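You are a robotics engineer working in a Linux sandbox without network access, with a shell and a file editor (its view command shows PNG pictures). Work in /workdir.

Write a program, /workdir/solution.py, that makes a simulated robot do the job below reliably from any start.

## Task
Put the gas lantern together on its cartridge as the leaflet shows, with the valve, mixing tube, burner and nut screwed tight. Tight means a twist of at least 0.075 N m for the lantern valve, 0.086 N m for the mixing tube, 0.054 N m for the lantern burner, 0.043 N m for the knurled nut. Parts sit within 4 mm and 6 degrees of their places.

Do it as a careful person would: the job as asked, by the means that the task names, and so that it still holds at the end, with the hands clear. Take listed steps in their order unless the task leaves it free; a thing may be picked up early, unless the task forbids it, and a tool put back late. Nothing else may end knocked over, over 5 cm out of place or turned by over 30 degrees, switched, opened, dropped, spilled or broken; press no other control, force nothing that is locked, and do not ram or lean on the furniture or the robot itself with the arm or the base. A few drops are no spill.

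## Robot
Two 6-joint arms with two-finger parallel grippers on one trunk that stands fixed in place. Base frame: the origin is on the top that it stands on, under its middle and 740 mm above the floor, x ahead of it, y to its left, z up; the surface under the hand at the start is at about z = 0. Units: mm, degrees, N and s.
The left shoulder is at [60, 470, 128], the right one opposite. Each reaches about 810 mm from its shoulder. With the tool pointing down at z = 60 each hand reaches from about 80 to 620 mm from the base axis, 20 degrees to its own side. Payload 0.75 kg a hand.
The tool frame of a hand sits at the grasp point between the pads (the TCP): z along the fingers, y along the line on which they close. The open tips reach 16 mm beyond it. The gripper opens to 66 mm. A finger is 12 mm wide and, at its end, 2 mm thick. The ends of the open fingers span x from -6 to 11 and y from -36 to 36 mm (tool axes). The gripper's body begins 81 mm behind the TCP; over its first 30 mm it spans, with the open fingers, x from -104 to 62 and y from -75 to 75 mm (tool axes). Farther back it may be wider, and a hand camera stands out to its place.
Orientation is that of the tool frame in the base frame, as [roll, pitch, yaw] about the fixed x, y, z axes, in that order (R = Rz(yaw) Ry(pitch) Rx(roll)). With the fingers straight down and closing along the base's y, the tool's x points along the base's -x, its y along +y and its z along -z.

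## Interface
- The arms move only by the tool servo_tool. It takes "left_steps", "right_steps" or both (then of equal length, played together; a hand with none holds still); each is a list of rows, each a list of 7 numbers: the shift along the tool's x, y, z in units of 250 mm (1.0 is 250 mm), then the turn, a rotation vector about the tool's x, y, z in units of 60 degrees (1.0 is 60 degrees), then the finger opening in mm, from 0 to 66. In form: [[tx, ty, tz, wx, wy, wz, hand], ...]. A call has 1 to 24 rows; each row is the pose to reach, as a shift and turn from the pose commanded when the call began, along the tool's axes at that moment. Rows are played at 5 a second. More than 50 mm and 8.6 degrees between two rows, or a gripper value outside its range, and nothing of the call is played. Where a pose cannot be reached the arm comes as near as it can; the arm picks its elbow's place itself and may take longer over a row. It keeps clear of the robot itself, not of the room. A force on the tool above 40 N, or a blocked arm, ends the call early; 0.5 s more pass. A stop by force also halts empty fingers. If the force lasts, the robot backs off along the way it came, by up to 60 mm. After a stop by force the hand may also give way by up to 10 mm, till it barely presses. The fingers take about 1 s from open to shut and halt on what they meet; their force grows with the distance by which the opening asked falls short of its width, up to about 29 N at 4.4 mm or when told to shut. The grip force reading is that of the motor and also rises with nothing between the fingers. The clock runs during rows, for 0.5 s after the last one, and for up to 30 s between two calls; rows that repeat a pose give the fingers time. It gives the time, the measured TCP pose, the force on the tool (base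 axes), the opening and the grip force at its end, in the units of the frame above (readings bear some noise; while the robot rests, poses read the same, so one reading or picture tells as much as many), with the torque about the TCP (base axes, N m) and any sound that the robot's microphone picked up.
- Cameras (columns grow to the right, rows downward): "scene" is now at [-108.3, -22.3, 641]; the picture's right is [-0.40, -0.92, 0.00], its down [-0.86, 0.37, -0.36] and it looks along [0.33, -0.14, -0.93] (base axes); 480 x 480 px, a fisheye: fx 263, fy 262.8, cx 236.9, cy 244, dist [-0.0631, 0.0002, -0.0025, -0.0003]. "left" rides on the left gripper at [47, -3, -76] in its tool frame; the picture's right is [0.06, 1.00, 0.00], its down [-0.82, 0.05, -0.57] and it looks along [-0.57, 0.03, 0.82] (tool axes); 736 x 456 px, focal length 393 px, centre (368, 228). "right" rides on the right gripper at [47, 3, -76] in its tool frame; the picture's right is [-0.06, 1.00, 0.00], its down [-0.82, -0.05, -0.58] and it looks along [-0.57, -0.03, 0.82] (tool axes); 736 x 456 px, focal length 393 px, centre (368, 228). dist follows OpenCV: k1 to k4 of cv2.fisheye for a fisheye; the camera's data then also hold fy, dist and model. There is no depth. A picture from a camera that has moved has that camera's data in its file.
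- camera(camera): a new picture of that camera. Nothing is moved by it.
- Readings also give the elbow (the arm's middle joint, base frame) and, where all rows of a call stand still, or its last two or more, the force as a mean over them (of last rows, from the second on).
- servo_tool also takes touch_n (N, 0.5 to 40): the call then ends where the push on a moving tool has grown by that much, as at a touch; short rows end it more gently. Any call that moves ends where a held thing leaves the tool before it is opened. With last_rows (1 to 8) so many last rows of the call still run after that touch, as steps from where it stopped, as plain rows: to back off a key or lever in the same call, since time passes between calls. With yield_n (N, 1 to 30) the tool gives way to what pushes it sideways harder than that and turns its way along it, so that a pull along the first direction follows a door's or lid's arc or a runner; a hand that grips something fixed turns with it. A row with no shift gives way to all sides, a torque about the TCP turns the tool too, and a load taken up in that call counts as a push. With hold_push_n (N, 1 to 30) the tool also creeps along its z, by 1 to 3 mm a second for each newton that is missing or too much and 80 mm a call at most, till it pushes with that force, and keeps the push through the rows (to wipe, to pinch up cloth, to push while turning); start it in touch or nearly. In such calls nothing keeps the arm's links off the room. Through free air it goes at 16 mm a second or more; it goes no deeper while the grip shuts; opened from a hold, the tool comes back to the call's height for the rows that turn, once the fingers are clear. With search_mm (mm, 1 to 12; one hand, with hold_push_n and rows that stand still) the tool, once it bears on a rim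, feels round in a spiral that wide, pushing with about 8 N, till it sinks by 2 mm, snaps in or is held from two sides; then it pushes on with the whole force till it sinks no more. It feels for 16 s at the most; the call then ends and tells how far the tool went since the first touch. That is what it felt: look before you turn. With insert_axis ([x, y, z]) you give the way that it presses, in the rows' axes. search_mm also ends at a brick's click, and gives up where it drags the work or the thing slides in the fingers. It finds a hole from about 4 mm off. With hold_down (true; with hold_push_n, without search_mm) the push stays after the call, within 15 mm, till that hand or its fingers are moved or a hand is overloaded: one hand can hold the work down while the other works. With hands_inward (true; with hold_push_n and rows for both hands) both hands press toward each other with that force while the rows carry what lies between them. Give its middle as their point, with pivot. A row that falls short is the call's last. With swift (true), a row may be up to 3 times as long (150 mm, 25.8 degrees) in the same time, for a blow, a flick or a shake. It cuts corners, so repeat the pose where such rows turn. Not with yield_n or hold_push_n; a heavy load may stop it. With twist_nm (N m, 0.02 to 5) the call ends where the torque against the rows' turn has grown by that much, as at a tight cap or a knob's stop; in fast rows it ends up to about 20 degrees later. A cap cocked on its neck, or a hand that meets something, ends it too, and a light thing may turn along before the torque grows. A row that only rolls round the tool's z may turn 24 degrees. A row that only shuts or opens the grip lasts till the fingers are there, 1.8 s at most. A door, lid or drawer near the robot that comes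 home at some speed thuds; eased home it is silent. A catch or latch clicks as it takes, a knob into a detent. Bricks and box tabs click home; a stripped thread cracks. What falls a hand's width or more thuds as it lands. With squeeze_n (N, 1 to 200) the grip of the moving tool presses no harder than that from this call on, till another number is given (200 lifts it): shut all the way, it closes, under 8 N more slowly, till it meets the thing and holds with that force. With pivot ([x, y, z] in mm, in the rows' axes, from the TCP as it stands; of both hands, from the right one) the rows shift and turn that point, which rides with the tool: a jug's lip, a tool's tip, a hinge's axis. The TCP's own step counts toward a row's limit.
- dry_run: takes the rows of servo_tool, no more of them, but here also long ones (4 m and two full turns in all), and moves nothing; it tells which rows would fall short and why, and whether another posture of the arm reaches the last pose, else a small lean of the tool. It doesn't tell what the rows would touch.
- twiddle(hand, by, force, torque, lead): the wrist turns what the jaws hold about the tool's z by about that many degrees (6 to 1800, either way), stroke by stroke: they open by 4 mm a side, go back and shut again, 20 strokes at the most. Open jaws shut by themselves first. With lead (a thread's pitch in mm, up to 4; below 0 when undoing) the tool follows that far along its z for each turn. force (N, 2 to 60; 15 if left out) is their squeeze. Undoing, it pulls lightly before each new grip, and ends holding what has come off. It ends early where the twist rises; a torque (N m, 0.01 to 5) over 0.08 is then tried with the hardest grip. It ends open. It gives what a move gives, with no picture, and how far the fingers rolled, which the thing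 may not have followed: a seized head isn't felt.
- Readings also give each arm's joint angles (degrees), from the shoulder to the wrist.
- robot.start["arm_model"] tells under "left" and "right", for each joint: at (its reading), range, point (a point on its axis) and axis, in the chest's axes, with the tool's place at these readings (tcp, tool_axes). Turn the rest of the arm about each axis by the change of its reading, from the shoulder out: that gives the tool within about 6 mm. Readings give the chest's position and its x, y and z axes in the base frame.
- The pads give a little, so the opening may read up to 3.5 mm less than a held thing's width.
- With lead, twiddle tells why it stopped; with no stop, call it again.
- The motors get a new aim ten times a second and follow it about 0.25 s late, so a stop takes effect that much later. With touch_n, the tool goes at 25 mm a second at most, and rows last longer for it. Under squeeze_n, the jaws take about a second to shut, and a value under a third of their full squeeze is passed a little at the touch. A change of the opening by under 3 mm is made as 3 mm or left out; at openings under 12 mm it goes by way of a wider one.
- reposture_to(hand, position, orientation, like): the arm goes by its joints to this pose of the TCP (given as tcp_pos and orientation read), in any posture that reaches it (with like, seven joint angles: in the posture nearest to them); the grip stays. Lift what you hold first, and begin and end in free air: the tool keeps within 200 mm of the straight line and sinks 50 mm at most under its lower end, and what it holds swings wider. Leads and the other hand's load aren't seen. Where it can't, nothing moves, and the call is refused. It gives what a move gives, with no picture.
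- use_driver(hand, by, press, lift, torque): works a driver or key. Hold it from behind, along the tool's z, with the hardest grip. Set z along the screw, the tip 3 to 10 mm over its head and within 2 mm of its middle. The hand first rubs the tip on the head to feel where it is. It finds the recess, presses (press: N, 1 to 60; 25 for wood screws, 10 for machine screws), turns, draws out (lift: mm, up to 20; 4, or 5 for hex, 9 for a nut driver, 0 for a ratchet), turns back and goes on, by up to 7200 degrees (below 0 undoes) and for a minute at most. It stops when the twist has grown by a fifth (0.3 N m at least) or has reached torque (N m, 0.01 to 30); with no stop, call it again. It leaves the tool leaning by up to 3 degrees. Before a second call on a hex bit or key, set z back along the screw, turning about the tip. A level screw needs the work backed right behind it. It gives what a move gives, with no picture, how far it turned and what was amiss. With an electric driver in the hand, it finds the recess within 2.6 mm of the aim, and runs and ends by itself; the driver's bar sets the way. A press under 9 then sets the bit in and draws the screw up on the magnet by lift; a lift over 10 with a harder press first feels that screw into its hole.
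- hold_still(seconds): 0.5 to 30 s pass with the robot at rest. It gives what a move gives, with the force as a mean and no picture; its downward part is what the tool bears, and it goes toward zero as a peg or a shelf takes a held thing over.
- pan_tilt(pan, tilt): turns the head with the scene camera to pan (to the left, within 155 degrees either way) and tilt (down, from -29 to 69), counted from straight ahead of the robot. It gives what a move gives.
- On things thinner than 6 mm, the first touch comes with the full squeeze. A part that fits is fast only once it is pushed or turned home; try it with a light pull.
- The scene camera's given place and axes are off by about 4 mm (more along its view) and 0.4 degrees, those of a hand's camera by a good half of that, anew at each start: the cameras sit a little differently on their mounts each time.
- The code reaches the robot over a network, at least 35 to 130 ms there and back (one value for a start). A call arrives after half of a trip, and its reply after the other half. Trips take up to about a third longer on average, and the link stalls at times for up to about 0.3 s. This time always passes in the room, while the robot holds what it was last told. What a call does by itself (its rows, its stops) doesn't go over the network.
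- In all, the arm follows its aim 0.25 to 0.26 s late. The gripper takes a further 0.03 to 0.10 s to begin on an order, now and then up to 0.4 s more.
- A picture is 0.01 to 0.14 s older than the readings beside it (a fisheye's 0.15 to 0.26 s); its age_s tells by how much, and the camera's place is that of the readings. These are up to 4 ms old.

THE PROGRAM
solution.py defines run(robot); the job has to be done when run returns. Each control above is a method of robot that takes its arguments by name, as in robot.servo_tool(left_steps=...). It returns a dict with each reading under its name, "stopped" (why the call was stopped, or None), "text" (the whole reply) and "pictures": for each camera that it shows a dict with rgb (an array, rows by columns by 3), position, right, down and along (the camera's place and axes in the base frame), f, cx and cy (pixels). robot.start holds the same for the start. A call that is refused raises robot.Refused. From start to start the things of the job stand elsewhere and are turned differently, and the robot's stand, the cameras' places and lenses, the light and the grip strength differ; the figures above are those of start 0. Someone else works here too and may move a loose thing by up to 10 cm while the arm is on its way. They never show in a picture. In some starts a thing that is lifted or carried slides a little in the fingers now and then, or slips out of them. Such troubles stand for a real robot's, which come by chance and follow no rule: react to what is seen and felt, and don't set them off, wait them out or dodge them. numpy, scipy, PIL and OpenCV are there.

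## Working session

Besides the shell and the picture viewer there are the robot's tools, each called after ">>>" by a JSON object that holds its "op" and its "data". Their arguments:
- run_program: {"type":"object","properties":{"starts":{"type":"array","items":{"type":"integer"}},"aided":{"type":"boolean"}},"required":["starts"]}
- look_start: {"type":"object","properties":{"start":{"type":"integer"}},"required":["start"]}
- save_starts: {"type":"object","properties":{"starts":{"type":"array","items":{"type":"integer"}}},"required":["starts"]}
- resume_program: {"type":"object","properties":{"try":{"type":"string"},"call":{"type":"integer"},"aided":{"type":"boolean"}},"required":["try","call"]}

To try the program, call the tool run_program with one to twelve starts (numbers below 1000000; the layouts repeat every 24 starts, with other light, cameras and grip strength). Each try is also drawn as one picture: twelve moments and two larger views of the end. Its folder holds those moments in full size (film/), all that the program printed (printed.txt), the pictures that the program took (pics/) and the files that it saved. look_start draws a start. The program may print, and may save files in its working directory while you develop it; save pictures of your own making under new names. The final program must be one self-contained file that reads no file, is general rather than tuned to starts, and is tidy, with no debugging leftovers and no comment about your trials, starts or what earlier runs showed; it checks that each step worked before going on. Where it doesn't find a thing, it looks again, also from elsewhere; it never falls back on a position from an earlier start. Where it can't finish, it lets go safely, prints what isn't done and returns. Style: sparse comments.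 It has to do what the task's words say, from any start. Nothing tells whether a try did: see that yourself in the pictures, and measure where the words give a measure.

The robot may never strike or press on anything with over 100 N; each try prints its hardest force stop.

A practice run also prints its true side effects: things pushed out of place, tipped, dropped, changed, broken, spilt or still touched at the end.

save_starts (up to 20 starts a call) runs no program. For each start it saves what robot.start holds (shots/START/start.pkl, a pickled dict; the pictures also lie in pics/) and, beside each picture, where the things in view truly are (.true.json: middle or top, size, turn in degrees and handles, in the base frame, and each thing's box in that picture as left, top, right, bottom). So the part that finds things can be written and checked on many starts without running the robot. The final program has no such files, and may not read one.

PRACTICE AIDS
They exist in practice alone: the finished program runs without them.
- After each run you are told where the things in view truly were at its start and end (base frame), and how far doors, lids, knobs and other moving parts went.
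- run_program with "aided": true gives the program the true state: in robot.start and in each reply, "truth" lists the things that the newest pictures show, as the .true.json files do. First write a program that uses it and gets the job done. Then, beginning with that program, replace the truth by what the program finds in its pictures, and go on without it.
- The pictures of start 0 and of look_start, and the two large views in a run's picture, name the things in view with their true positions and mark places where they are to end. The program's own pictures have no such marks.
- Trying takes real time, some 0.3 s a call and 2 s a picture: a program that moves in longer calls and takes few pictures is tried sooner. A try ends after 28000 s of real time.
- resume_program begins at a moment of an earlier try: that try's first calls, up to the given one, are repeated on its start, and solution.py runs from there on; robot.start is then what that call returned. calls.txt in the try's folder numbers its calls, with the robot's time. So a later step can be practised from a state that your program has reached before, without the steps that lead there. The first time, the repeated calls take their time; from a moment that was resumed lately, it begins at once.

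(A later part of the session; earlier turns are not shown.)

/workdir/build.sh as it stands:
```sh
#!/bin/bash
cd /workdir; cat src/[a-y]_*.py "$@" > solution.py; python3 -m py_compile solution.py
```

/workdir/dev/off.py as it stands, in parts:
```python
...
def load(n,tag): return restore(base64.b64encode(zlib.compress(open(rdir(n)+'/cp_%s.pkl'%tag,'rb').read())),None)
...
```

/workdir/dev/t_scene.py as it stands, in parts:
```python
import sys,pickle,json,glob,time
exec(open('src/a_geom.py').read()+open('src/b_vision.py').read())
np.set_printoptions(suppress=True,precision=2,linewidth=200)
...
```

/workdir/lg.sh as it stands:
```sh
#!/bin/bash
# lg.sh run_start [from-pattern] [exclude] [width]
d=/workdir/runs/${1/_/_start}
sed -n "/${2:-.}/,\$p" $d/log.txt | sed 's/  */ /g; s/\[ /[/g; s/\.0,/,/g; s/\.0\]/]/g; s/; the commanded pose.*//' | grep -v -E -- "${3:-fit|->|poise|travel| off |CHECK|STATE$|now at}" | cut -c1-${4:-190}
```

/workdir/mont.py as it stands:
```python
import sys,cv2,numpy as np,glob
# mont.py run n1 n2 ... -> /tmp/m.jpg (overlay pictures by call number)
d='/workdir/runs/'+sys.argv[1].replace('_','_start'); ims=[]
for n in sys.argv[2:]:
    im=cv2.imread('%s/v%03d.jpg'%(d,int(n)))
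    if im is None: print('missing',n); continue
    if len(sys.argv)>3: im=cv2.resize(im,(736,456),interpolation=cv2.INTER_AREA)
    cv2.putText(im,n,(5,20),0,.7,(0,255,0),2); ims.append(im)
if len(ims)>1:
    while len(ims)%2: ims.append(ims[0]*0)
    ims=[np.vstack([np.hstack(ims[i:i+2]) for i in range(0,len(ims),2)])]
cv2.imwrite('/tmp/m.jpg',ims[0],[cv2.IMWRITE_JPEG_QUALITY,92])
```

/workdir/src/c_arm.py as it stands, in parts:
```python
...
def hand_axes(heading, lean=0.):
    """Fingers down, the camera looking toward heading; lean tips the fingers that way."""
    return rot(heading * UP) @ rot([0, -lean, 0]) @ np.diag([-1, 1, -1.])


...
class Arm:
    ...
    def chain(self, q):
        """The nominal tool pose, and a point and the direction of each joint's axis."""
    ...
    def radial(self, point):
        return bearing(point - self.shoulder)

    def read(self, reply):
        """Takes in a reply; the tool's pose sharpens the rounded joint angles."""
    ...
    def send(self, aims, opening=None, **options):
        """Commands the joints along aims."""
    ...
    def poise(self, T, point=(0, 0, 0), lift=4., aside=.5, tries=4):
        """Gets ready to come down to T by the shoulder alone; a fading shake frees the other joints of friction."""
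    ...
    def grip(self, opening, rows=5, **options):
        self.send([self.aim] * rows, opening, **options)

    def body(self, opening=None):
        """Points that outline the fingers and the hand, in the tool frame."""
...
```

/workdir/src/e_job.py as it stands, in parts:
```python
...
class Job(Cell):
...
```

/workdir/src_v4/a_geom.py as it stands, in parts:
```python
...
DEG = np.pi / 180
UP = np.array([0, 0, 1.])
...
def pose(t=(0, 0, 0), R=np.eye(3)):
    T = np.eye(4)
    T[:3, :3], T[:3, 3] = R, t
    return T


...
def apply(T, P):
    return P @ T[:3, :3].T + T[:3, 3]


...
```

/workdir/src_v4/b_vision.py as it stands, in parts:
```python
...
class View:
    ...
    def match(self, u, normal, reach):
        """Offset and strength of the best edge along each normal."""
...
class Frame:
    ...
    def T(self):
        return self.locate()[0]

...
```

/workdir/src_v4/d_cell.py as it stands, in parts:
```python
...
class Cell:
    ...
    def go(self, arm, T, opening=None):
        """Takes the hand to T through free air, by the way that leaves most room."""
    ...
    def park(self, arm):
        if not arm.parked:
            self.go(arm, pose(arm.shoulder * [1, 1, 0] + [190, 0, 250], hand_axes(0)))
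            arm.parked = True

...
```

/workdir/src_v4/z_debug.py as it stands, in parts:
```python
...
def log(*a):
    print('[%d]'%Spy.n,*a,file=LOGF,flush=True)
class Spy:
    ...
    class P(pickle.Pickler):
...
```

```bash
cd /workdir; cat dev/off.py | head -50; cat > dev/t8.py <<'E'
import json,re,sys,collections,pickle
src=''.join(open('/workdir/src/%s.py'%n).read() for n in('a_geom','b_vision','c_arm','d_cell','e_job'))
exec('\n'.join(l for l in src.split('\n') if '#D' not in l))
np.set_printoptions(suppress=True,precision=0,linewidth=200)
class R: start=pickle.load(open('/workdir/shots/0/start.pkl','rb'))
c=Job(R); arm=c.arms[1]
res=json.load(open('/workdir/runs/035_start0/dry.json'))
print(collections.Counter(re.sub(r'[\d.,]+','',t)[:110] for q,t in res))
rows=[]
for q,t in res:
    q=np.array(q); T,P,A=arm.chain(q); H=apply(T,arm.body(42))
    m=re.match(r'.*short: row ([\d, -]+) \(row (\d+): (.*?); short by ([\d.]+)',t)
    if m and 'joint' in m.group(3): continue
    bad=bool(m) and '8' in m.group(1)
    d=np.hypot(*(H-arm.shoulder)[:,:2].T)
    up=np.linspace(P[1],P[2],20)
    rows.append((bad,d[H[:,2]<165].min(),np.linalg.norm(H[:,None]-up,axis=2).min(),np.hypot(*(T[:3,3]-arm.shoulder)[:2]),np.hypot(*(apply(T,-100*UP)-arm.shoulder)[:2]),q[1]/DEG,q[2]/DEG,q[4]/DEG,q[5]/DEG,float(m.group(4)) if m else 0, int(m.group(2)) if m else 0))
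rows=np.array(rows); rows=rows[np.argsort(rows[:,1])]
print(rows[(rows[:,1]>40)&((rows[:,1]<105)|(rows[:,0]>0))])
E
python3 dev/t8.py
```

```text
import sys,os,glob,json,zlib,base64
os.chdir('/tmp')
exec(''.join(open(f).read() for f in sorted(glob.glob('/workdir/src/[a-y]_*.py')))+open('/workdir/src/z_debug.py').read())
def rdir(n): return '/workdir/runs/'+n.replace('_','_start')
def load(n,tag): return restore(base64.b64encode(zlib.compress(open(rdir(n)+'/cp_%s.pkl'%tag,'rb').read())),None)
def pic(f):
    j=json.load(open(f[:-4]+'.json')); j['rgb']=cv2.imread(f)[...,::-1]; return j
def sync(arm,p):
    """sets arm.q from a picture's given camera pose"""
    T=View(p).given@inv(arm.eye.rest)
    x=arm.est.x.copy(); arm.est.x[:]=0; q=arm.solve(T); arm.est.x[:]=x; arm.q=q
def shrunk(p,k):
    p=dict(p); p['rgb']=cv2.resize(p['rgb'],None,fx=1/k,fy=1/k,interpolation=cv2.INTER_AREA); p['f']/=k; p['cx']/=k; p['cy']/=k; return p
def over(v,sh,T,z=2,im=None):
    if im is None: im=cv2.resize(v.rgb,None,fx=z,fy=z,interpolation=cv2.INTER_CUBIC)
    X,u,_,seen=v.outline(sh,T,4)
    for x in (u[seen]+.5)*z-.5: cv2.circle(im,(int(x[0]*8),int(x[1]*8)),7,(255,0,255),-1,cv2.LINE_AA,3)
    return im
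def picat(run,call):
    """the picture taken by a call number"""
    t=[l.split() for l in open(rdir(run)+'/calls.txt')]
    k=sum(1 for l in t[:call] if l[-1]=='camera')
    fs=[f for f in sorted(glob.glob(rdir(run)+'/pics/*.png'),key=lambda f:int(os.path.basename(f).split('_')[0])) if not os.path.basename(f).startswith('000')]
    return fs[k-1]
def viewof(c,arm,f):
    v=View(pic(f)); v.cover([apply(inv(arm.eye.local),o) for o in Fingers(arm.width).outlines]); v.arm=arm; arm.view=v; return v
def crop(v,im,T,h,r=110,z=1):
    k=im.shape[1]/v.size[0]; u=(v.project(apply(T,h/2*UP))*k).astype(int); r=int(r*k/2)
    return cv2.getRectSubPix(im,(2*r,2*r),(float(u[0]),float(u[1])))
def save(ims,n=4):
    while len(ims)%n: ims.append(ims[0]*0)
    cv2.imwrite('/tmp/m.jpg',np.vstack([np.hstack(ims[i:i+n]) for i in range(0,len(ims),n)])[...,::-1],[cv2.IMWRITE_JPEG_QUALITY,92])
def cpcall(run,tag): return int([l for l in open(rdir(run)+'/log.txt') if l.strip().endswith('CHECKPOINT '+tag)][-1][1:].split(']')[0])
def picof(run,c,arm):
    """the picture whose camera pose matches the arm's readings"""
    want=(arm.chain(arm.q)[0]@arm.eye.rest)[:3,3]
    fs=sorted(glob.glob(rdir(run)+'/pics/*_%s.png'%arm.side))
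    d=[np.linalg.norm(np.array(json.load(open(f[:-4]+'.json'))['position'])-want) for f in fs]
    return [f for f,e in zip(fs,d) if e<min(d)+.05][-1]
def upgrade(c):
    c.holder=c.parts['holder']; c.refound=False; c.__dict__.setdefault('first',None)
    for p in c.parts.values(): p.__dict__.setdefault('tried',[]); p.__dict__.setdefault('turned',0.)
    for a in c.arms: a.calibrated=True; a.__dict__.setdefault('hold',None); a.__dict__.setdefault('taken',None)
    return c
Counter({'every row is in reach': 116, "right hand would fall short: row  (row : the arm would meet the robot's body; short by  mm and  degrees; no cl": 88, "right hand would fall short: row   (row : the arm would meet the robot's body; short by  mm and  degrees; no c": 29, 'right hand would fall short: row   (row : joint  at its end ( is at the shoulder); short by  mm and  degrees; ': 16, 'right hand would fall short: row  (row : joint  at its end ( is at the shoulder); short by  mm and  degrees; a': 6, 'right hand would fall short: row  (row : joint  at its end ( is at the shoulder); short by  mm and  degrees; n': 3, 'right hand would fall short: row    (row : joint  at its end ( is at the shoulder); short by  mm and  degrees;': 2})
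[[  1.  40.  41. ... 111.   9.   8.]
 [  1.  41.  45. ... 141.  15.   7.]
 [  1.  44.  46. ... -67.  30.   8.]
 ...
 [  1. 104. 103. ...  17.  15.   8.]
 [  0. 105. 105. ...  24.   0.   0.]
 [  0. 105. 105. ... 135.   0.   0.]]
```

```bash
cd /workdir; cat >> dev/t8.py <<'E'
E
sed -i '$d' dev/t8.py; cat >> dev/t8.py <<'E'
for k,n in enumerate(['hull-axis','hull-upperarm','tcp r','body r','q1','q2']):
    x=rows[:,k+1]; b=rows[:,0]>0
    best=min((min(((x<t)!=b).sum(),((x>t)!=b).sum()),t) for t in x)
    print(n,best,'bad max %.0f good min %.0f'%(x[b].max(),x[~b].min()), 'bad min %.0f good max %.0f'%(x[b].min(),x[~b].max()))
print(len(rows),b.sum())
for r in rows[(rows[:,1]>75)&(rows[:,1]<125)]: print(r.round().astype(int).tolist())
print(set(t[t.find('degrees'):] for q,t in res))
E
python3 dev/t8.py | tail -n +2 | cut -c1-400
```

```text
hull-axis (np.int64(20), np.float64(92.61956546540571)) bad max 104 good min 33 bad min 2 good max 210
hull-upperarm (np.int64(19), np.float64(87.88726519243124)) bad max 103 good min 34 bad min 3 good max 193
tcp r (np.int64(27), np.float64(173.66206938233395)) bad max 214 good min 142 bad min 91 good max 239
body r (np.int64(17), np.float64(174.51791683877576)) bad max 177 good min 119 bad min 62 good max 282
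q1 (np.int64(45), np.float64(-23.127028169394233)) bad max -5 good min -47 bad min -72 good max 10
q2 (np.int64(36), np.float64(152.31776380895468)) bad max 175 good min 123 bad min 144 good max 163
233 117
[1, 76, 77, 155, 155, -29, 153, 57, 77, 9, 8]
[0, 77, 77, 199, 169, -16, 160, 42, 120, 0, 0]
[0, 77, 79, 154, 187, -13, 143, 69, 169, 0, 0]
[1, 78, 79, 103, 150, -10, 150, 71, 11, 40, 8]
[1, 79, 79, 174, 156, -21, 157, 56, -55, 18, 8]
[0, 80, 83, 193, 167, -21, 157, 50, 63, 0, 0]
[1, 80, 82, 154, 164, -14, 153, 54, 137, 20, 8]
[1, 80, 80, 164, 155, -17, 157, 57, -47, 22, 8]
[0, 80, 80, 163, 163, -26, 152, 54, 60, 0, 0]
[1, 80, 80, 158, 155, -19, 157, 49, -59, 24, 8]
[1, 82, 82, 150, 167, -11, 150, 66, 147, 9, 8]
[1, 83, 83, 158, 162, -19, 153, 57, 51, 14, 8]
[0, 83, 83, 209, 176, -17, 159, 41, 115, 0, 0]
[1, 83, 84, 159, 159, -26, 154, 52, -96, 4, 8]
[0, 84, 83, 187, 162, -29, 158, 43, 105, 0, 0]
[1, 84, 84, 143, 164, -18, 150, 65, -32, 11, 8]
[0, 87, 88, 191, 191, -18, 149, 48, 150, 0, 0]
[0, 87, 90, 199, 172, -22, 159, 33, 72, 0, 0]
[1, 88, 88, 161, 171, -13, 150, 65, -38, 8, 8]
[0, 88, 89, 161, 161, -22, 155, 47, 44, 0, 0]
[1, 90, 90, 147, 173, -11, 147, 70, -29, 9, 8]
[1, 91, 91, 167, 167, -24, 153, 51, 84, 8, 8]
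[1, 92, 93, 167, 167, -21, 154, 47, -92, 8, 8]
[0, 93, 94, 206, 180, -16, 156, 48, 61, 0, 0]
[0, 94, 95, 157, 157, -24, 155, 49, -9, 0, 0]
[0, 94, 94, 169, 169, -23, 152, 51, 91, 0, 0]
[1, 94, 99, 113, 165, -5, 147, 70, 5, 21, 8]
[1, 94, 95, 154, 175, -15, 148, 64, 149, 8, 8]
[1, 94, 96, 169, 172, -16, 153, 53, -54, 7, 8]
[0, 95, 95, 161, 161, -28, 152, 57, 13, 0, 0]
[0, 95, 95, 177, 177, -22, 151, 51, -57, 0, 0]
[1, 95, 68, 126, 172, -10, 144, 76, 166, 12, 8]
[0, 96, 96, 193, 175, -18, 154, 55, -123, 0, 0]
[0, 96, 96, 178, 178, -23, 150, 53, 120, 0, 0]
[0, 97, 101, 208, 188, -19, 154, 42, 91, 0, 0]
[0, 98, 99, 211, 187, -17, 156, 34, 82, 0, 0]
[0, 98, 97, 212, 182, -23, 154, 50, 107, 0, 0]
[1, 98, 98, 177, 174, -10, 153, 56, -43, 14, 8]
[0, 99, 99, 169, 169, -25, 151, 55, 28, 0, 0]
[0, 99, 100, 174, 175, -16, 152, 53, 124, 0, 0]
[0, 99, 102, 212, 187, -19, 155, 36, 102, 0, 0]
[0, 100, 100, 233, 193, -13, 158, 32, 69, 0, 0]
[0, 100, 100, 176, 176, -21, 151, 50, 82, 0, 0]
[0, 100, 101, 179, 179, -20, 151, 49, -78, 0, 0]
[0, 101, 101, 178, 178, -21, 151, 50, 80, 0, 0]
[0, 102, 102, 165, 187, -9, 145, 69, 148, 0, 0]
[0, 103, 103, 198, 185, -19, 152, 48, 101, 0, 0]
[0, 103, 105, 174, 188, -9, 148, 55, -39, 0, 0]
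[0, 103, 104, 194, 179, -19, 151, 59, -122, 0, 0]
[0, 103, 104, 175, 175, -22, 151, 51, -42, 0, 0]
[0, 104, 105, 184, 184, -20, 150, 50, 103, 0, 0]
[1, 104, 103, 134, 175, -5, 146, 69, 17, 15, 8]
[0, 105, 105, 175, 175, -25, 149, 57, 24, 0, 0]
[0, 105, 105, 178, 189, -12, 148, 57, 135, 0, 0]
[0, 106, 107, 180, 191, -15, 146, 62, 133, 0, 0]
[0, 107, 107, 181, 181, -17, 152, 45, -45, 0, 0]
[0, 107, 109, 235, 201, -17, 153, 42, -74, 0, 0]
[0, 107, 103, 223, 191, -21, 153, 47, 105, 0, 0]
[0, 108, 109, 175, 175, -21, 152, 49, 14, 0, 0]
[0, 108, 108, 153, 181, -11, 146, 64, -20, 0, 0]
[0, 108, 108, 212, 192, -20, 152, 44, -88, 0, 0]
[0, 110, 111, 210, 210, -13, 146, 47, 145, 0, 0]
[0, 111, 113, 153, 184, -15, 143, 71, 16, 0, 0]
[0, 112, 113, 188, 187, -14, 150, 52, -122, 0, 0]
[0, 112, 110, 217, 193, -22, 152, 42, 77, 0, 0]
[0, 113, 114, 197, 189, -17, 150, 52, -70, 0, 0]
[0, 113, 114, 179, 197, -13, 143, 65, 142, 0, 0]
[0, 114, 116, 145, 179, -14, 144, 70, -1, 0, 0]
[0, 118, 96, 156, 207, -2, 138, 76, 172, 0, 0]
[0, 119, 119, 196, 195, -12, 147, 62, -48, 0, 0]
[0, 119, 119, 201, 194, -11, 149, 57, -50, 0, 0]
[0, 120, 117, 199, 195, -8, 149, 56, 46, 0, 0]
[0, 120, 121, 215, 203, -13, 150, 45, 75, 0, 0]
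[0, 122, 120, 189, 212, -7, 141, 62, -151, 0, 0]
[0, 122, 114, 178, 220, 3, 138, 69, 162, 0, 0]
[0, 122, 124, 232, 197, -19, 156, 24, -10, 0, 0]
{'degrees; no clear posture reaches the last pose from here; it does with the tool turned by [-15.0, -2.0, 0.0] degrees about the base axes)', 'degrees; no clear posture reaches the last pose from here; it does with the tool turned by [8.0, 29.0, 1.0] degrees about the base axes)', 'degrees; no clear posture reaches the last pose from here; it does with the tool turned by [-17.0, 23.0, -10.0] degr
```

```bash
cd /workdir; ./lg.sh 034_37 "^\[433\] plan" "XXX" 170 | head -36; python3 mont.py 034_37 435 438 442 445; grep -h -A40 "plan globe" runs/03[14]*/log.txt | grep -E "closed" | head -20 | sed 's/  */ /g'
```

```text
[433] plan globe 37.6 right [30. 38.49 77.01] 
[433] travel spare 2 via 0
[434] travel spare 4 via 0
[436] fit globe score 0.52 n 264 share 0.58 d 224 (0.1s)
[436] -> globe True surprise 2.3 moved [-0.29 -0.21 -0.07] [-0.01 -0.02 0.01]
[438] fit globe score 0.51 n 339 share 0.59 d 185 (0.1s)
[438] -> globe True surprise 2.0 moved [-0.08 -0.34 0.05] [-0.03 -0.03 0.02]
[440] REPLY servo_tool stopped in row 3 (right hand): the force on the tool passed its limit at 44 N (the reading []
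[440] TROUBLE globe stopped in row 3 (right hand): the force on the tool passed its limit at 44 N (the readings are from after the stop)
[441] truth T([293, -294] z[-1, 108] y-102.0 t8 @441) T([181, 2] z[0, 95] y-89.0 t0 @441)
[441] plan globe 34.6 right [30. 38.48 77.01] 
[441] travel spare 0 via 0
[443] fit globe score 0.53 n 261 share 0.58 d 225 (0.1s)
[443] -> globe True surprise 3.3 moved [-0.17 0.18 -0.05] [-0. 0.02 -0.01]
[445] fit globe score 0.51 n 320 share 0.57 d 188 (0.1s)
[445] -> globe True surprise 7.5 moved [-0.13 0.37 0.03] [0.02 0.01 -0.02]
[447] poise [0.72 -1.85 -0.93] [0.08 0.04 -0.2 0.82 0.2 0.01]
[448] poise [0.28 -0.34 0.36] [0.15 0.04 0.12 -0.18 -0.22 0.22]
[451] closed [-0.11 -1.77 -0.25] width 59.1
[454] fit globe score 0.40 n 400 share 0.60 d 162 (0.1s)
[454] -> globe True surprise 11.3 moved [1.73 -0.1 0.39] [-0.22 -1.32 0. ]
[454] held [40.8 -1.12 84.95] [-29.14 1.14] width 59.1 T([277, -304] z[32, 132] y-103.0 t0 @454)
[454] CHECKPOINT globe_held
[454] vantage 0.90 [-22.46 -97.34 0. ]
[454] travel spare 8 via 0
[456] fit globe score 0.53 n 396 share 0.59 d 162 (0.2s)
[456] -> globe True surprise 17.3 moved [-0.38 -0.15 -0.17] [-0.16 0.42 0.01]
[456] fit mantle score 0.63 n 80 share 1.00 d 294 (0.0s)
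[456] fit mantle score 0.63 n 81 share 1.00 d 294 (0.0s)
[456] -> mantle True surprise 0.5 moved [0.04 0.26 0.11] [-0.03 0.01 -0. ]
[456] fit burner score 0.59 n 91 share 1.00 d 308 (0.0s)
[456] fit burner score 0.60 n 89 share 1.00 d 308 (0.0s)
[456] -> burner True surprise 1.4 moved [0.06 -0.19 -0.08] [0.03 0.03 -0.01]
[456] fit seat score 0.39 n 93 share 0.28 d 348 (0.1s)
[456] fit seat score 0.40 n 95 share 0.28 d 348 (0.1s)
[456] vantage True True foot [-23.07 -99.62 271.73] lag1 0.4 q6 1.1 Mz 0.01 w 59.1 in [41.09 -0.79 84.99] [-29.4 0.76] T([150, -96] z[271, 372] y-64.0 t1 @456)
missing 435
missing 442
[428] closed [-0.18 1.08 -0.14] width 58.7
[505] closed [-0.63 -1.09 0.99] width 59.1
[454] closed [ 1.17 -0.62 0.03] width 59.4
[444] closed [-0.27 0.73 0.92] width 59.1
[467] closed [0.56 0.19 0.67] width 59.0
[446] closed [-0.1 0.37 -0.22] width 59.4
[438] closed [0.17 0.86 0.14] width 59.1
[446] closed [-0.07 0.43 0.53] width 59.0
[443] closed [0.85 0.96 1.03] width 59.5
[435] closed [-0.37 -0.5 0. ] width 59.1
[422] closed [ 0.4 -0.23 -0.26] width 59.4
[564] closed [-0. 0.62 -0.54] width 58.4
[508] closed [ 0.61 0.27 -1.75] width 59.2
[465] closed [-0.87 -0.29 -0.08] width 58.3
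[451] closed [-0.11 -1.77 -0.25] width 59.1[ WARN:0@0.009] global loadsave.cpp:275 findDecoder imread_('/workdir/runs/034_start37/v435.jpg'): can't open/read file: check file path/integrity
[ WARN:0@0.018] global loadsave.cpp:275 findDecoder imread_('/workdir/runs/034_start37/v442.jpg'): can't open/read file: check file path/integrity
```

View /tmp/m.jpg

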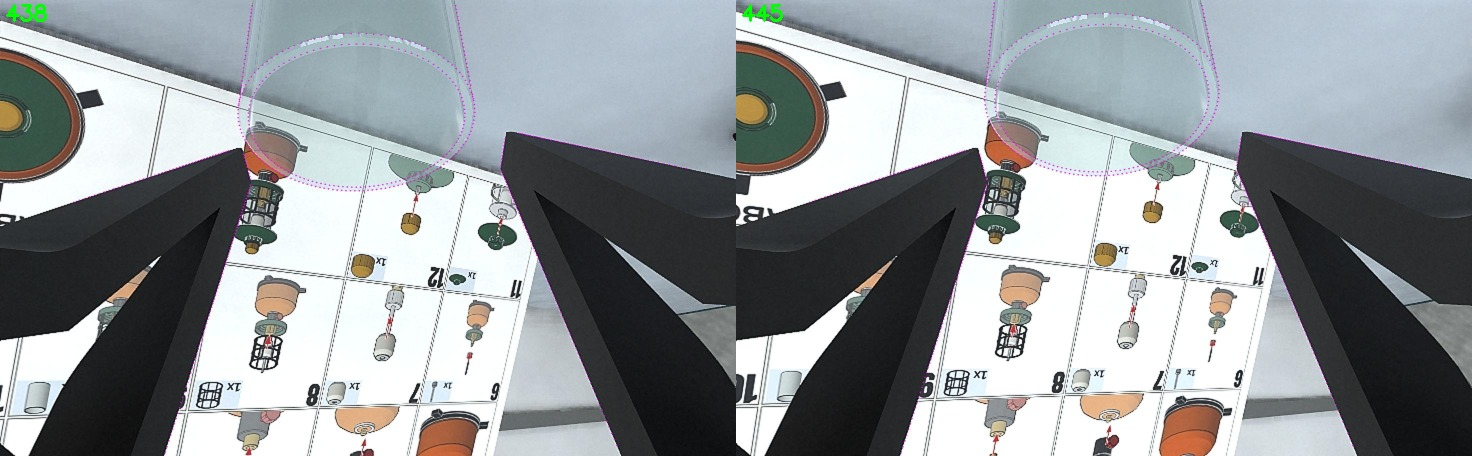

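```bash
cd /workdir; echo 27; ./lg.sh 034_27 "plan shield" "fit|->|poise| off |CHECK|STATE$|now at|travel|turned" 210 | sed -n '1,/plan nut/p' | head -50; echo 24;  ./lg.sh 034_24 "plan nut" "fit|->|poise| off |CHECK|STATE$|now at|travel|turned" 210| head -22; echo 20;  ./lg.sh 034_20 "plan nut" "fit|->|poise| off |CHECK|STATE$|now at|travel|turned|stroke" 210| head -32
```

```text
27
[533] plan shield 37.0 right [15. 110.07 76.75] 
[543] closed [-1.71 -1.15 -0.96] width 20.4
[545] REPLY servo_tool stopped in row 5 (right hand): the held thing left the tool
[545] TROUBLE shield stopped in row 5 (right hand): the held thing left the tool
[546] truth T([115, -135] z[0, 14] y-87.0 t0 @546) T([178, 1] z[0, 95] y-89.0 t0 @546)
[553] plan shield 37.5 right [15. 80.32 76.75] 
[565] closed [-0.69 0.3 -0.55] width 20.4
[568] held [3.81 -0.01 21.71] [-14.51 0.31] width 20.4 T([113, -144] z[36, 50] y-86.0 t0 @568)
[568] vantage 1.07 [52.83 -22.7 0. ]
[570] vantage False True foot [51.86 -24.56 274.7 ] lag1 0.1 q6 -8.6 Mz -0.03 w 20.4 in [3.81 -0.01 21.71] [-14.51 0.31] T([221, -25] z[268, 282] y-89.0 t0 @570)
[570] TROUBLE shield it is not seen in the hand < assemble mount lower w [16, 20.4]
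[571] truth T([221, -25] z[268, 282] y-89.0 t0 @571) T([178, 1] z[0, 95] y-89.0 t0 @571)
[571] vantage 1.07 [52.83 -22.7 0. ]
[573] vantage False True foot [52.34 -23.59 273.85] lag1 0.1 q6 -8.6 Mz 0.0 w 20.4 in [3.81 -0.01 21.71] [-14.51 0.31] T([222, -24] z[267, 281] y-89.0 t0 @573)
[573] TROUBLE shield it is not seen in the hand < assemble mount lower w [16, 20.4]
[574] truth T([222, -24] z[267, 281] y-89.0 t0 @574) T([178, 1] z[0, 95] y-89.0 t0 @574)
[587] plan shield 35.4 left [15. -24.6 -76.74] 
[601] closed [0.09 0.45 -0.33] width 20.8
[604] held [3.2 -0.01 22.33] [-14.79 0.2 ] width 20.8 T([110, -128] z[37, 51] y-85.0 t0 @604)
[604] vantage 1.07 [-57.41 -3.27 0. ]
[607] vantage True True foot [-58.84 -2.65 276.22] lag1 -2.2 q6 6.0 Mz -0.04 w 20.8 in [3.45 0.06 21.95] [-14.98 0.2 ] T([111, -3] z[275, 290] y-138.0 t0 @607)
[615] gate foot [0.02 -1.14 256.56] lag1 0.6 q6 -1.2 Mz -0.01 w 20.8
[621] gate foot [0.26 -1.34 253.28] lag1 0.6 q6 -1.1 Mz -0.01 w 20.8
[625] rests foot [-0.02 -0.52 219.49] lag1 0.5 q6 -1.0 Mz 0.0 w 20.8
[629] inspect [0.08 -0.64 1.04] [-0.06 0.06] T([170, 0] z[219, 233] y-137.0 t0 @629) T([178, 0] z[0, 95] y-89.0 t0 @629)
[629] plan hood 34.5 right [15. 141.42 76.65] 
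[637] REPLY servo_tool ["right hand out of reach, approached as far as the arm can: row 3 (row 3: the arm would meet the robot's body; short by 5.0 mm and 0.0 degrees)"]
[637] TROUBLE hood out of reach < assemble mount take straddle glide follow send w [37.6, 52]
[638] truth T([126, -314] z[0, 25] y-120.0 t0 @638) T([178, 0] z[0, 95] y-89.0 t0 @638)
[638] plan hood 31.3 right [15. 141.44 76.65] 
[643] REPLY servo_tool ["right hand out of reach, approached as far as the arm can: row 3 (row 3: the arm would meet the robot's body; short by 5.0 mm and 0.0 degrees)"]
[643] TROUBLE hood out of reach < assemble mount take straddle glide follow send w [37.6, 52]
[644] truth T([126, -314] z[0, 25] y-120.0 t0 @644) T([178, 0] z[0, 95] y-89.0 t0 @644)
[644] plan hood 29.9 right [30. 156.46 76.64] 
[656] closed [0.26 -0.06 0.08] width 34.8
[659] held [12.1 0.09 30.59] [-29.93 -0.05] width 34.8 T([137, -319] z[33, 58] y-120.0 t0 @659)
[659] vantage 0.46 [107.51 -46.42 0. ]
[661] vantage True True foot [107.51 -47.79 271.95] lag1 -0.1 q6 -19.4 Mz 0.04 w 34.8 in [12.13 0.08 30.57] [-30.04 -0.07] T([277, -48] z[271, 298] y160.0 t1 @661)
[667] gate foot [0.84 2.35 251.07] lag1 0.1 q6 -1.1 Mz 0.0 w 34.8
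[671] rests foot [0.34 -0.47 224.21] lag1 0.3 q6 -1.6 Mz -0.01 w 34.8
[675] inspect [0.22 0.01 -0.14] [-0.1 -0.16] T([170, 0] z[224, 249] y160.0 t0 @675) T([178, 0] z[0, 95] y-89.0 t0 @675)
[675] plan nut 27.4 right [30. 95.35 76.61] 
24
[650] plan nut 34.4 right [15. 98.43 75.99] 
[655] TROUBLE nut it is not where it was < assemble mount take straddle w [42, 40.1]
[656] truth T([-25, -229] z[0, 20] y-114.0 t0 @656) T([182, -5] z[0, 95] y-105.0 t0 @656)
[661] plan nut 31.4 right [15. 108.58 75.99] 
[673] closed [-0.62 0. 0.37] width 25.0
[676] held [3.7 -0.04 22.36] [-14.97 0.29] width 25.0 T([-23, -237] z[36, 56] y-115.0 t0 @676)
[676] vantage 0.97 [36.33 -74.51 0. ]
[678] vantage True True foot [37. -75.28 274.17] lag1 -0.1 q6 -10.8 Mz 0.01 w 25.0 in [3.7 -0.06 22.39] [-14.99 0.42] T([211, -78] z[274, 294] y-147.0 t0 @678)
[686] gate foot [-0.11 -0.45 256.7 ] lag1 0.1 q6 -2.7 Mz 0.0 w 25.0
[688] rests foot [0.03 0.11 255.94] lag1 0.1 q6 -2.7 Mz -0.01 w 25.0
[693] TROUBLE nut out of reach < assemble mount screw straddle glide w [42, 39.9]
[694] truth T([174, -3] z[255, 275] y-147.0 t0 @694) T([182, -5] z[0, 95] y-105.0 t0 @694)
[704] closed [0.14 1.43 -3.09] width 25.0
[706] stroke lag 0.39 foot [0.27 1.63 256.35] lag1 0.4 q6 149.5 Mz 0.05 w 25.0
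[715] closed [-0.33 -0.43 1.46] width 25.2
[718] stroke lag 0.12 foot [-0.32 0.57 252.48] lag1 0.2 q6 149.9 Mz 0.02 w 25.2
[729] closed [0.12 -0.9 1.29] width 25.0
[732] stroke lag 0.18 foot [-0.26 0.48 251.51] lag1 -0.1 q6 149.8 Mz 0.02 w 25.0
[741] closed [-0.58 -0.72 2.25] width 25.2
[744] stroke lag 0.27 foot [-0.51 1.53 249.1 ] lag1 0.1 q6 149.7 Mz 0.01 w 25.0
[758] closed [0.02 -0.13 1.07] width 25.2
[761] stroke lag 0.48 foot [1.09 0.78 246.27] lag1 -0.2 q6 149.6 Mz 0.01 w 24.6
20
[532] plan nut 34.5 right [15. 87.96 77.24] 
[542] closed [0.06 0.96 1.46] width 24.9
[545] held [4.79 0.02 23.05] [-15.22 -0.13] width 24.9 T([75, -136] z[37, 57] y-86.0 t0 @545)
[545] vantage 0.97 [37.94 -73.71 0. ]
[547] vantage True True foot [39.33 -74.54 272.93] lag1 -0.0 q6 -5.9 Mz -0.06 w 24.9 in [4.81 0.01 22.99] [-15.29 -0.01] T([209, -73] z[272, 293] y-97.0 t1 @547)
[555] gate foot [0.94 1.98 255.97] lag1 0.1 q6 2.3 Mz -0.02 w 24.8
[557] rests foot [-0.83 -0.09 255.63] lag1 0.2 q6 2.3 Mz -0.06 w 24.8
[587] closed [0.31 2.94 12.4 ] width 0.0
[590] inspect [0.31 0.29 7.62] [-0.09 0.46] T([170, 2] z[255, 275] y-95.0 t0 @590) T([178, 2] z[0, 95] y-89.0 t0 @590)
[592] inspect [0.43 0.23 7.1 ] [-0.08 0.49] T([170, 2] z[255, 275] y-95.0 t0 @592) T([178, 2] z[0, 95] y-89.0 t0 @592)
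[594] inspect [0.48 0.16 6.6 ] [-0.06 0.5 ] T([170, 2] z[255, 275] y-95.0 t0 @594) T([178, 2] z[0, 95] y-89.0 t0 @594)
[596] inspect [0.49 0.15 6.45] [-0.01 0.47] T([170, 2] z[255, 275] y-95.0 t0 @596) T([178, 2] z[0, 95] y-89.0 t0 @596)
[596] TROUBLE nut the fingers did not get hold of it < assemble mount screw close_on w [65.9, 39.8]
[597] truth T([170, 2] z[255, 275] y-95.0 t0 @597) T([178, 2] z[0, 95] y-89.0 t0 @597)
[615] closed [0.3 -0.32 -2.07] width 24.6
[625] closed [0.13 -1.82 -3.35] width 24.9
[651] closed [0.21 0.3 -1.14] width 25.1
[665] closed [-0.33 -1.3 -1.88] width 24.6
[695] closed [-0.28 0.09 5.65] width 24.4
[711] regrip -7.0927939707779615
[723] closed [0.6 -1.65 -6.02] width 0.0
[726] inspect [-0.06 0.28 3.82] [0.03 -0.21] T([167, 5] z[252, 272] y6.0 t0 @726) T([175, 4] z[0, 95] y-95.0 t0 @726)
[729] inspect [-0.11 0.65 2.63] [0.07 -0.09] T([167, 5] z[252, 272] y6.0 t0 @729) T([175, 4] z[0, 95] y-95.0 t0 @729)
[731] inspect [-0.1 0.71 2.49] [0.04 -0.09] T([167, 5] z[252, 272] y6.0 t0 @731) T([175, 4] z[0, 95] y-95.0 t0 @731)
[731] TROUBLE nut the fingers did not get hold of it < assemble mount screw close_on w [65.9, 39.8]
[732] truth T([167, 5] z[252, 272] y6.0 t0 @732) T([175, 4] z[0, 95] y-95.0 t0 @732)
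[748] closed [-0.03 -1.07 -1.89] width 24.9
[758] regrip 5.049587434448426
[763] closed [-0.36 -1.06 -0.77] width 24.9
[776] closed [-0.08 0.26 0.33] width 24.6
[796] closed [-0.03 0.17 -2.9 ] width 25.1
[798] REPLY servo_tool stopped in row 17 (left hand): the torque grew by the amount asked
```

```bash
cd /workdir; cat > dev/x12.py <<'E'
def run(robot):
    c=Job(robot); c.park(c.arms[1]); arm=c.arms[0]
    def sample(tag,n=10):
        qs=[]
        for _ in range(n):
            arm.read(robot.hold_still(seconds=.5)); qs.append(arm.q/DEG)
        qs=np.array(qs); log(tag,'q',qs.mean(0)[[1,2,4]],'\n   sh',qs[:,1]-qs[:,1].mean(),'\n   el',qs[:,2]-qs[:,2].mean())
    for p in ([170,2,275],[170,2,245],[170,30,275],[170,60,275],[170,2,200],[170,-15,200]):
        T=pose(p,hand_axes(arm.radial(np.array(p))))
        c.go(arm,T,40); sample('go %s'%p)
        arm.poise(T,tries=1); sample('poise')
    log('done')
E
./build.sh src/z_debug.py dev/x12.py
```

```text
(no output)
```

>>> {"op": "run_program", "data": {"starts": [20], "aided": true}}

```text
start 20: the program ran to its end; ended at 159 s after 133 calls; force stops 0; side effects: none; picture: runs/036_start20/film.png
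truly, at the start (base frame, mm): globe seat middle [31.0, 298.0, 8.0], turned -124.0 degrees; mesh mantle middle [170.0, 277.0, 15.0], turned -105.0 degrees; wire guard middle [298.0, -154.0, 36.0], turned -114.0 degrees; glass globe middle [288.0, -286.0, 50.0], turned -74.0 degrees; heat shield middle [168.0, -125.0, 7.0], turned -92.0 degrees; lantern hood middle [129.0, -284.0, 13.0], turned -102.0 degrees; lantern valve middle [85.0, 188.0, 22.0], turned -84.0 degrees; mixing tube middle [328.0, 130.0, 28.0], turned -63.0 degrees; lantern burner middle [219.0, 258.0, 47.0], turned -67.0 degrees; knurled nut middle [75.0, -128.0, 10.0], turned -86.0 degrees; gas cartridge middle [178.0, 0.0, 48.0], turned -90.0 degrees; jet holder middle [167.0, 133.0, 6.0], turned -125.0 degrees; lantern leaflet middle [496.0, -314.0, 133.0], turned -85.0 degrees
truly, at the end (base frame, mm): globe seat middle [31.0, 298.0, 8.0], turned -124.0 degrees; mesh mantle middle [170.0, 277.0, 15.0], turned -105.0 degrees; wire guard middle [298.0, -154.0, 36.0], turned -114.0 degrees; glass globe middle [288.0, -286.0, 50.0], turned -74.0 degrees; heat shield middle [168.0, -125.0, 7.0], turned -92.0 degrees; lantern hood middle [129.0, -284.0, 13.0], turned -102.0 degrees; lantern valve middle [85.0, 188.0, 22.0], turned -84.0 degrees; mixing tube middle [328.0, 130.0, 28.0], turned -63.0 degrees; lantern burner middle [219.0, 258.0, 47.0], turned -67.0 degrees; knurled nut middle [75.0, -128.0, 10.0], turned -86.0 degrees; gas cartridge middle [178.0, 0.0, 48.0], turned -90.0 degrees; jet holder middle [167.0, 133.0, 6.0], turned -125.0 degrees; lantern leaflet middle [496.0, -314.0, 133.0], turned -85.0 degrees
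```

```bash
cd /workdir; grep -v -E "travel|  poise \[" runs/036_start20/log.txt | sed 's/  */ /g'
```

```text
[0] go [170, 2, 275] q [ 32.11 34.03 114.36] 
 sh [-0.09 -0.07 -0.04 -0.04 0. 0.01 0.01 0.04 0.08 0.11] 
 el [ 0.18 0.11 0.07 0.06 -0.03 -0.03 -0.03 -0.06 -0.12 -0.14]
[0] poise q [ 31.2 35.42 114.13] 
 sh [ 0.04 0.03 0.01 0.01 0. 0. -0.01 -0.02 -0.02 -0.03] 
 el [ 0.03 0.02 0.02 0.01 0.01 -0.01 -0.01 -0.02 -0.02 -0.03]
[0] go [170, 2, 245] q [ 27.58 47.62 105.03] 
 sh [ 0.16 0.14 0.09 0.04 0. -0.01 -0.07 -0.1 -0.1 -0.14] 
 el [-0.11 -0.1 -0.05 0.01 -0. -0. 0.07 0.06 0.05 0.08]
[0] poise q [ 26.93 47.97 104.87] 
 sh [ 0.03 0.02 0.01 0.01 -0. -0.01 -0.01 -0.02 0.01 -0.02] 
 el [ 0.1 0.05 0.04 -0. -0.01 -0.01 -0.02 -0.02 -0.09 -0.04]
[0] go [170, 30, 275] q [ 22.14 49.58 107.93] 
 sh [ 0.14 0.1 0.07 0.02 0.01 -0.04 -0.04 -0.05 -0.09 -0.11] 
 el [-0.07 -0.03 -0.05 0.01 0.01 0.04 0.02 -0. 0.02 0.05]
[0] poise q [ 21.85 50.41 107.73] 
 sh [ 0.05 0.04 0.04 0.02 -0.01 -0.02 -0.03 -0.03 -0.02 -0.04] 
 el [ 0.03 0.02 0.02 0.02 0.04 -0.01 -0.01 -0.01 -0.04 -0.04]
[0] go [170, 60, 275] q [ 14.27 62.11 103.71] 
 sh [ 0.15 0.13 0.06 0.05 0.01 -0.03 -0.04 -0.06 -0.11 -0.15] 
 el [-0.1 -0.07 0.01 0.01 -0.01 0.01 0. -0. 0.07 0.09]
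[0] poise q [ 14.1 61.65 104.02] 
 sh [ 0.03 0.03 0.03 0.03 -0.01 -0.01 -0.01 -0.01 -0.04 -0.04] 
 el [-0.05 -0.05 -0.05 -0.05 0.03 0.03 0.03 0.03 0.05 0.05]
[0] go [170, 2, 200] q [25.31 60.18 94.79] 
 sh [-0.1 -0.1 -0.02 -0.02 -0.01 0.03 0.04 0.05 0.08 0.06] 
 el [ 0.17 0.15 0.05 0.04 0.03 -0.04 -0.09 -0.09 -0.12 -0.1 ]
[0] poise q [25.1 60.17 94.68] 
 sh [ 0.09 0.04 0.03 0.01 0.01 -0. -0.01 -0.04 -0.05 -0.06] 
 el [-0.08 0. -0. 0. -0. -0.01 0.01 0.03 0.02 0.03]
[0] go [170, -15, 200] q [29.57 52.63 97.88] 
 sh [-0.07 -0.05 -0.03 -0.03 0. 0.01 0.02 0.02 0.06 0.08] 
 el [ 0.18 0.12 0.08 0.07 -0.04 -0.05 -0.04 -0.05 -0.11 -0.13]
[0] poise q [29.31 52.08 98.1 ] 
 sh [ 0.05 0.03 0.03 -0.01 -0.01 -0.01 -0.01 -0.02 -0.02 -0.02] 
 el [-0.07 -0.03 -0.04 0.02 0.02 0.03 0.03 0.02 0.02 0.02]
[0] done
```

```bash
cd /workdir; cat > dev/x12.py <<'E'
def run(robot):
    c=Job(robot); c.park(c.arms[1]); arm=c.arms[0]
    def seq(tag,fs):
        qs=[];ls=[]
        for f in fs:
            f(); qs.append(arm.q/DEG); ls.append((arm.aim-arm.q)/DEG)
        qs=np.array(qs); ls=np.array(ls); log(tag,'q',qs[0][[1,2,4]],'\n   sh',qs[:,1]-qs[0,1],'\n   el',qs[:,2]-qs[0,2],'\n   lag el',ls[:,2])
    for p in ([170,2,275],[170,30,275]):
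        T=pose(p,hand_axes(arm.radial(np.array(p))))
        c.go(arm,T,40); arm.poise(T,tries=1)
        seq('still rows %s'%p,[lambda n=n: arm.send([arm.aim]*n) for n in (1,1,1,2,2,2,5,5,7,7,1,1)])
        seq('grip',[lambda o=o: arm.grip(o) for o in (20,40)*4])
        def nudge(j,d): arm.send([arm.aim+np.eye(6)[j]*d*DEG]*2)
        seq('shoulder',[lambda d=d: nudge(1,d) for d in (.2,)*6+(-.2,)*6+(.6,-.6)*2])
        seq('elbow',[lambda d=d: nudge(2,d) for d in (.15,)*8+(-.15,)*8])
        seq('poise',[lambda: arm.poise(T,tries=1)]*10)
    log('done')
E
./build.sh src/z_debug.py dev/x12.py
```

```text
(no output)
```

>>> {"op": "run_program", "data": {"starts": [20], "aided": true}}

```text
start 20: the program ran to its end; ended at 183 s after 129 calls; force stops 0; side effects: none; picture: runs/037_start20/film.png
truly, at the start (base frame, mm): globe seat middle [31.0, 298.0, 8.0], turned -124.0 degrees; mesh mantle middle [170.0, 277.0, 15.0], turned -105.0 degrees; wire guard middle [298.0, -154.0, 36.0], turned -114.0 degrees; glass globe middle [288.0, -286.0, 50.0], turned -74.0 degrees; heat shield middle [168.0, -125.0, 7.0], turned -92.0 degrees; lantern hood middle [129.0, -284.0, 13.0], turned -102.0 degrees; lantern valve middle [85.0, 188.0, 22.0], turned -84.0 degrees; mixing tube middle [328.0, 130.0, 28.0], turned -63.0 degrees; lantern burner middle [219.0, 258.0, 47.0], turned -67.0 degrees; knurled nut middle [75.0, -128.0, 10.0], turned -86.0 degrees; gas cartridge middle [178.0, 0.0, 48.0], turned -90.0 degrees; jet holder middle [167.0, 133.0, 6.0], turned -125.0 degrees; lantern leaflet middle [496.0, -314.0, 133.0], turned -85.0 degrees
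truly, at the end (base frame, mm): globe seat middle [31.0, 298.0, 8.0], turned -124.0 degrees; mesh mantle middle [170.0, 277.0, 15.0], turned -105.0 degrees; wire guard middle [298.0, -154.0, 36.0], turned -114.0 degrees; glass globe middle [288.0, -286.0, 50.0], turned -74.0 degrees; heat shield middle [168.0, -125.0, 7.0], turned -92.0 degrees; lantern hood middle [129.0, -284.0, 13.0], turned -102.0 degrees; lantern valve middle [85.0, 188.0, 22.0], turned -84.0 degrees; mixing tube middle [328.0, 130.0, 28.0], turned -63.0 degrees; lantern burner middle [219.0, 258.0, 47.0], turned -67.0 degrees; knurled nut middle [75.0, -128.0, 10.0], turned -86.0 degrees; gas cartridge middle [178.0, 0.0, 48.0], turned -90.0 degrees; jet holder middle [167.0, 133.0, 6.0], turned -125.0 degrees; lantern leaflet middle [496.0, -314.0, 133.0], turned -85.0 degrees
```

```bash
cd /workdir; grep -v -E "travel|  poise \[" runs/037_start20/log.txt | sed 's/  */ /g'
```

```text
[0] still rows [170, 2, 275] q [ 31.39 34.39 114.39] 
 sh [ 0. 0. 0. -0.05 -0.04 -0.05 -0.09 -0.1 -0.1 -0.11 -0.11 -0.11] 
 el [0. 0.01 0.01 0.1 0.11 0.14 0.21 0.21 0.21 0.21 0.21 0.21] 
 lag el [-0.25 -0.26 -0.26 -0.35 -0.36 -0.39 -0.45 -0.45 -0.45 -0.45 -0.45 -0.45]
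[0] grip q [ 31.24 34.62 114.29] 
 sh [ 0. -0.02 -0.03 -0.03 -0.04 -0.09 -0.17 -0.12] 
 el [ 0. -0. -0.01 0.1 0.99 1.08 0.61 0.9 ] 
 lag el [-0.47 -0.47 -0.46 -0.58 -1.47 -1.55 -1.08 -1.37]
[0] shoulder q [ 31.1 35.11 114.02] 
 sh [ 0. 0.03 -0. -0.04 -0.01 0.03 0.04 0.05 0.1 0.09 0.14 0.11 0.14 0.09 0.12 0.09] 
 el [ 0. -0.12 0.66 0.58 0.51 0.52 0.31 -0.22 -0.3 -0.29 -0.21 -0.09 0.05 -0.1 0.82 0.39] 
 lag el [-0.97 -0.84 -1.63 -1.55 -1.47 -1.49 -1.28 -0.75 -0.66 -0.68 -0.76 -0.88 -1.01 -0.87 -1.78 -1.36]
[0] elbow q [ 31.2 35.43 113.73] 
 sh [ 0. -0.02 -0.03 -0.01 -0.01 -0.02 -0. -0.06 -0.05 -0.08 -0.11 -0.1 -0.13 -0.14 -0.14 -0.17] 
 el [ 0. -0.13 -0.14 0.26 0.27 0.27 1.11 1.13 1.02 1.06 1.09 0.07 0.16 0.35 0.36 0.39] 
 lag el [-1.14 -0.86 -0.7 -0.95 -0.81 -0.65 -1.35 -1.22 -1.26 -1.45 -1.63 -0.75 -1. -1.34 -1.5 -1.68]
[0] poise q [ 30.89 36.41 112.93] 
 sh [ 0. -0.31 -0.35 -0.37 -0.26 -0.24 -0.21 -0.27 -0.29 -0.33] 
 el [ 0. -0.53 -1.67 -1.42 -1.52 -1.6 -1.11 -0.99 -2.12 -0.62] 
 lag el [-0.65 -0.54 -0.31 -0.37 -0.35 -0.33 -0.43 -0.45 -0.22 -0.52]
[0] still rows [170, 30, 275] q [ 21.57 50.97 107.49] 
 sh [ 0. 0.01 -0.01 -0.01 -0.04 -0.04 -0.05 -0.09 -0.1 -0.11 -0.14 -0.14] 
 el [ 0. -0.06 -0.06 -0.06 -0.03 -0.04 -0.04 0.01 0.01 0.01 0.03 0.03] 
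 lag el [-0.5 -0.44 -0.43 -0.43 -0.47 -0.46 -0.46 -0.51 -0.51 -0.51 -0.53 -0.53]
[0] grip q [ 21.43 50.82 107.7 ] 
 sh [ 0. -0.03 -0.03 -0.03 -0.03 -0.03 -0.05 -0.08] 
 el [ 0. -0.02 -0.02 -0.02 -0.02 -0.01 0.02 0.07] 
 lag el [-0.36 -0.34 -0.34 -0.34 -0.34 -0.35 -0.38 -0.43]
[0] shoulder q [ 21.35 50.91 107.53] 
 sh [0. 0. 0.01 0.05 0.06 0.08 0.09 0.07 0.13 0.13 0.15 0.14 0.14 0.14 0.14 0.16] 
 el [ 0. -0. 0. -0.12 0.12 0.22 0.23 -0.11 -0.2 -0.2 0.01 0.01 0.01 -0.14 -0.17 -0.23] 
 lag el [-0.44 -0.44 -0.45 -0.32 -0.57 -0.66 -0.67 -0.33 -0.24 -0.24 -0.45 -0.46 -0.46 -0.3 -0.28 -0.22]
[0] elbow q [ 21.48 50.74 107.85] 
 sh [ 0. -0.03 -0.04 -0.06 -0.07 -0.07 -0.07 -0.08 -0.1 -0.12 -0.12 -0.17 -0.13 -0.16 -0.17 -0.16] 
 el [0. 0.53 0.67 0.73 0.76 0.94 1.25 1.25 1.31 1.31 1.14 0.77 0.75 0.79 0.78 0.56] 
 lag el [-0.13 -0.5 -0.5 -0.4 -0.29 -0.32 -0.47 -0.33 -0.53 -0.68 -0.66 -0.45 -0.58 -0.76 -0.9 -0.84]
[0] poise q [ 21.31 50.41 107.98] 
 sh [0. 0.12 0.12 0.12 0.11 0.11 0.09 0.07 0.04 0.03] 
 el [ 0. 0.1 -0.73 -0.11 0.41 0.17 -0.19 0.19 -0.16 0.02] 
 lag el [-0.4 -0.42 -0.25 -0.38 -0.48 -0.43 -0.36 -0.44 -0.36 -0.4 ]
[0] done
```

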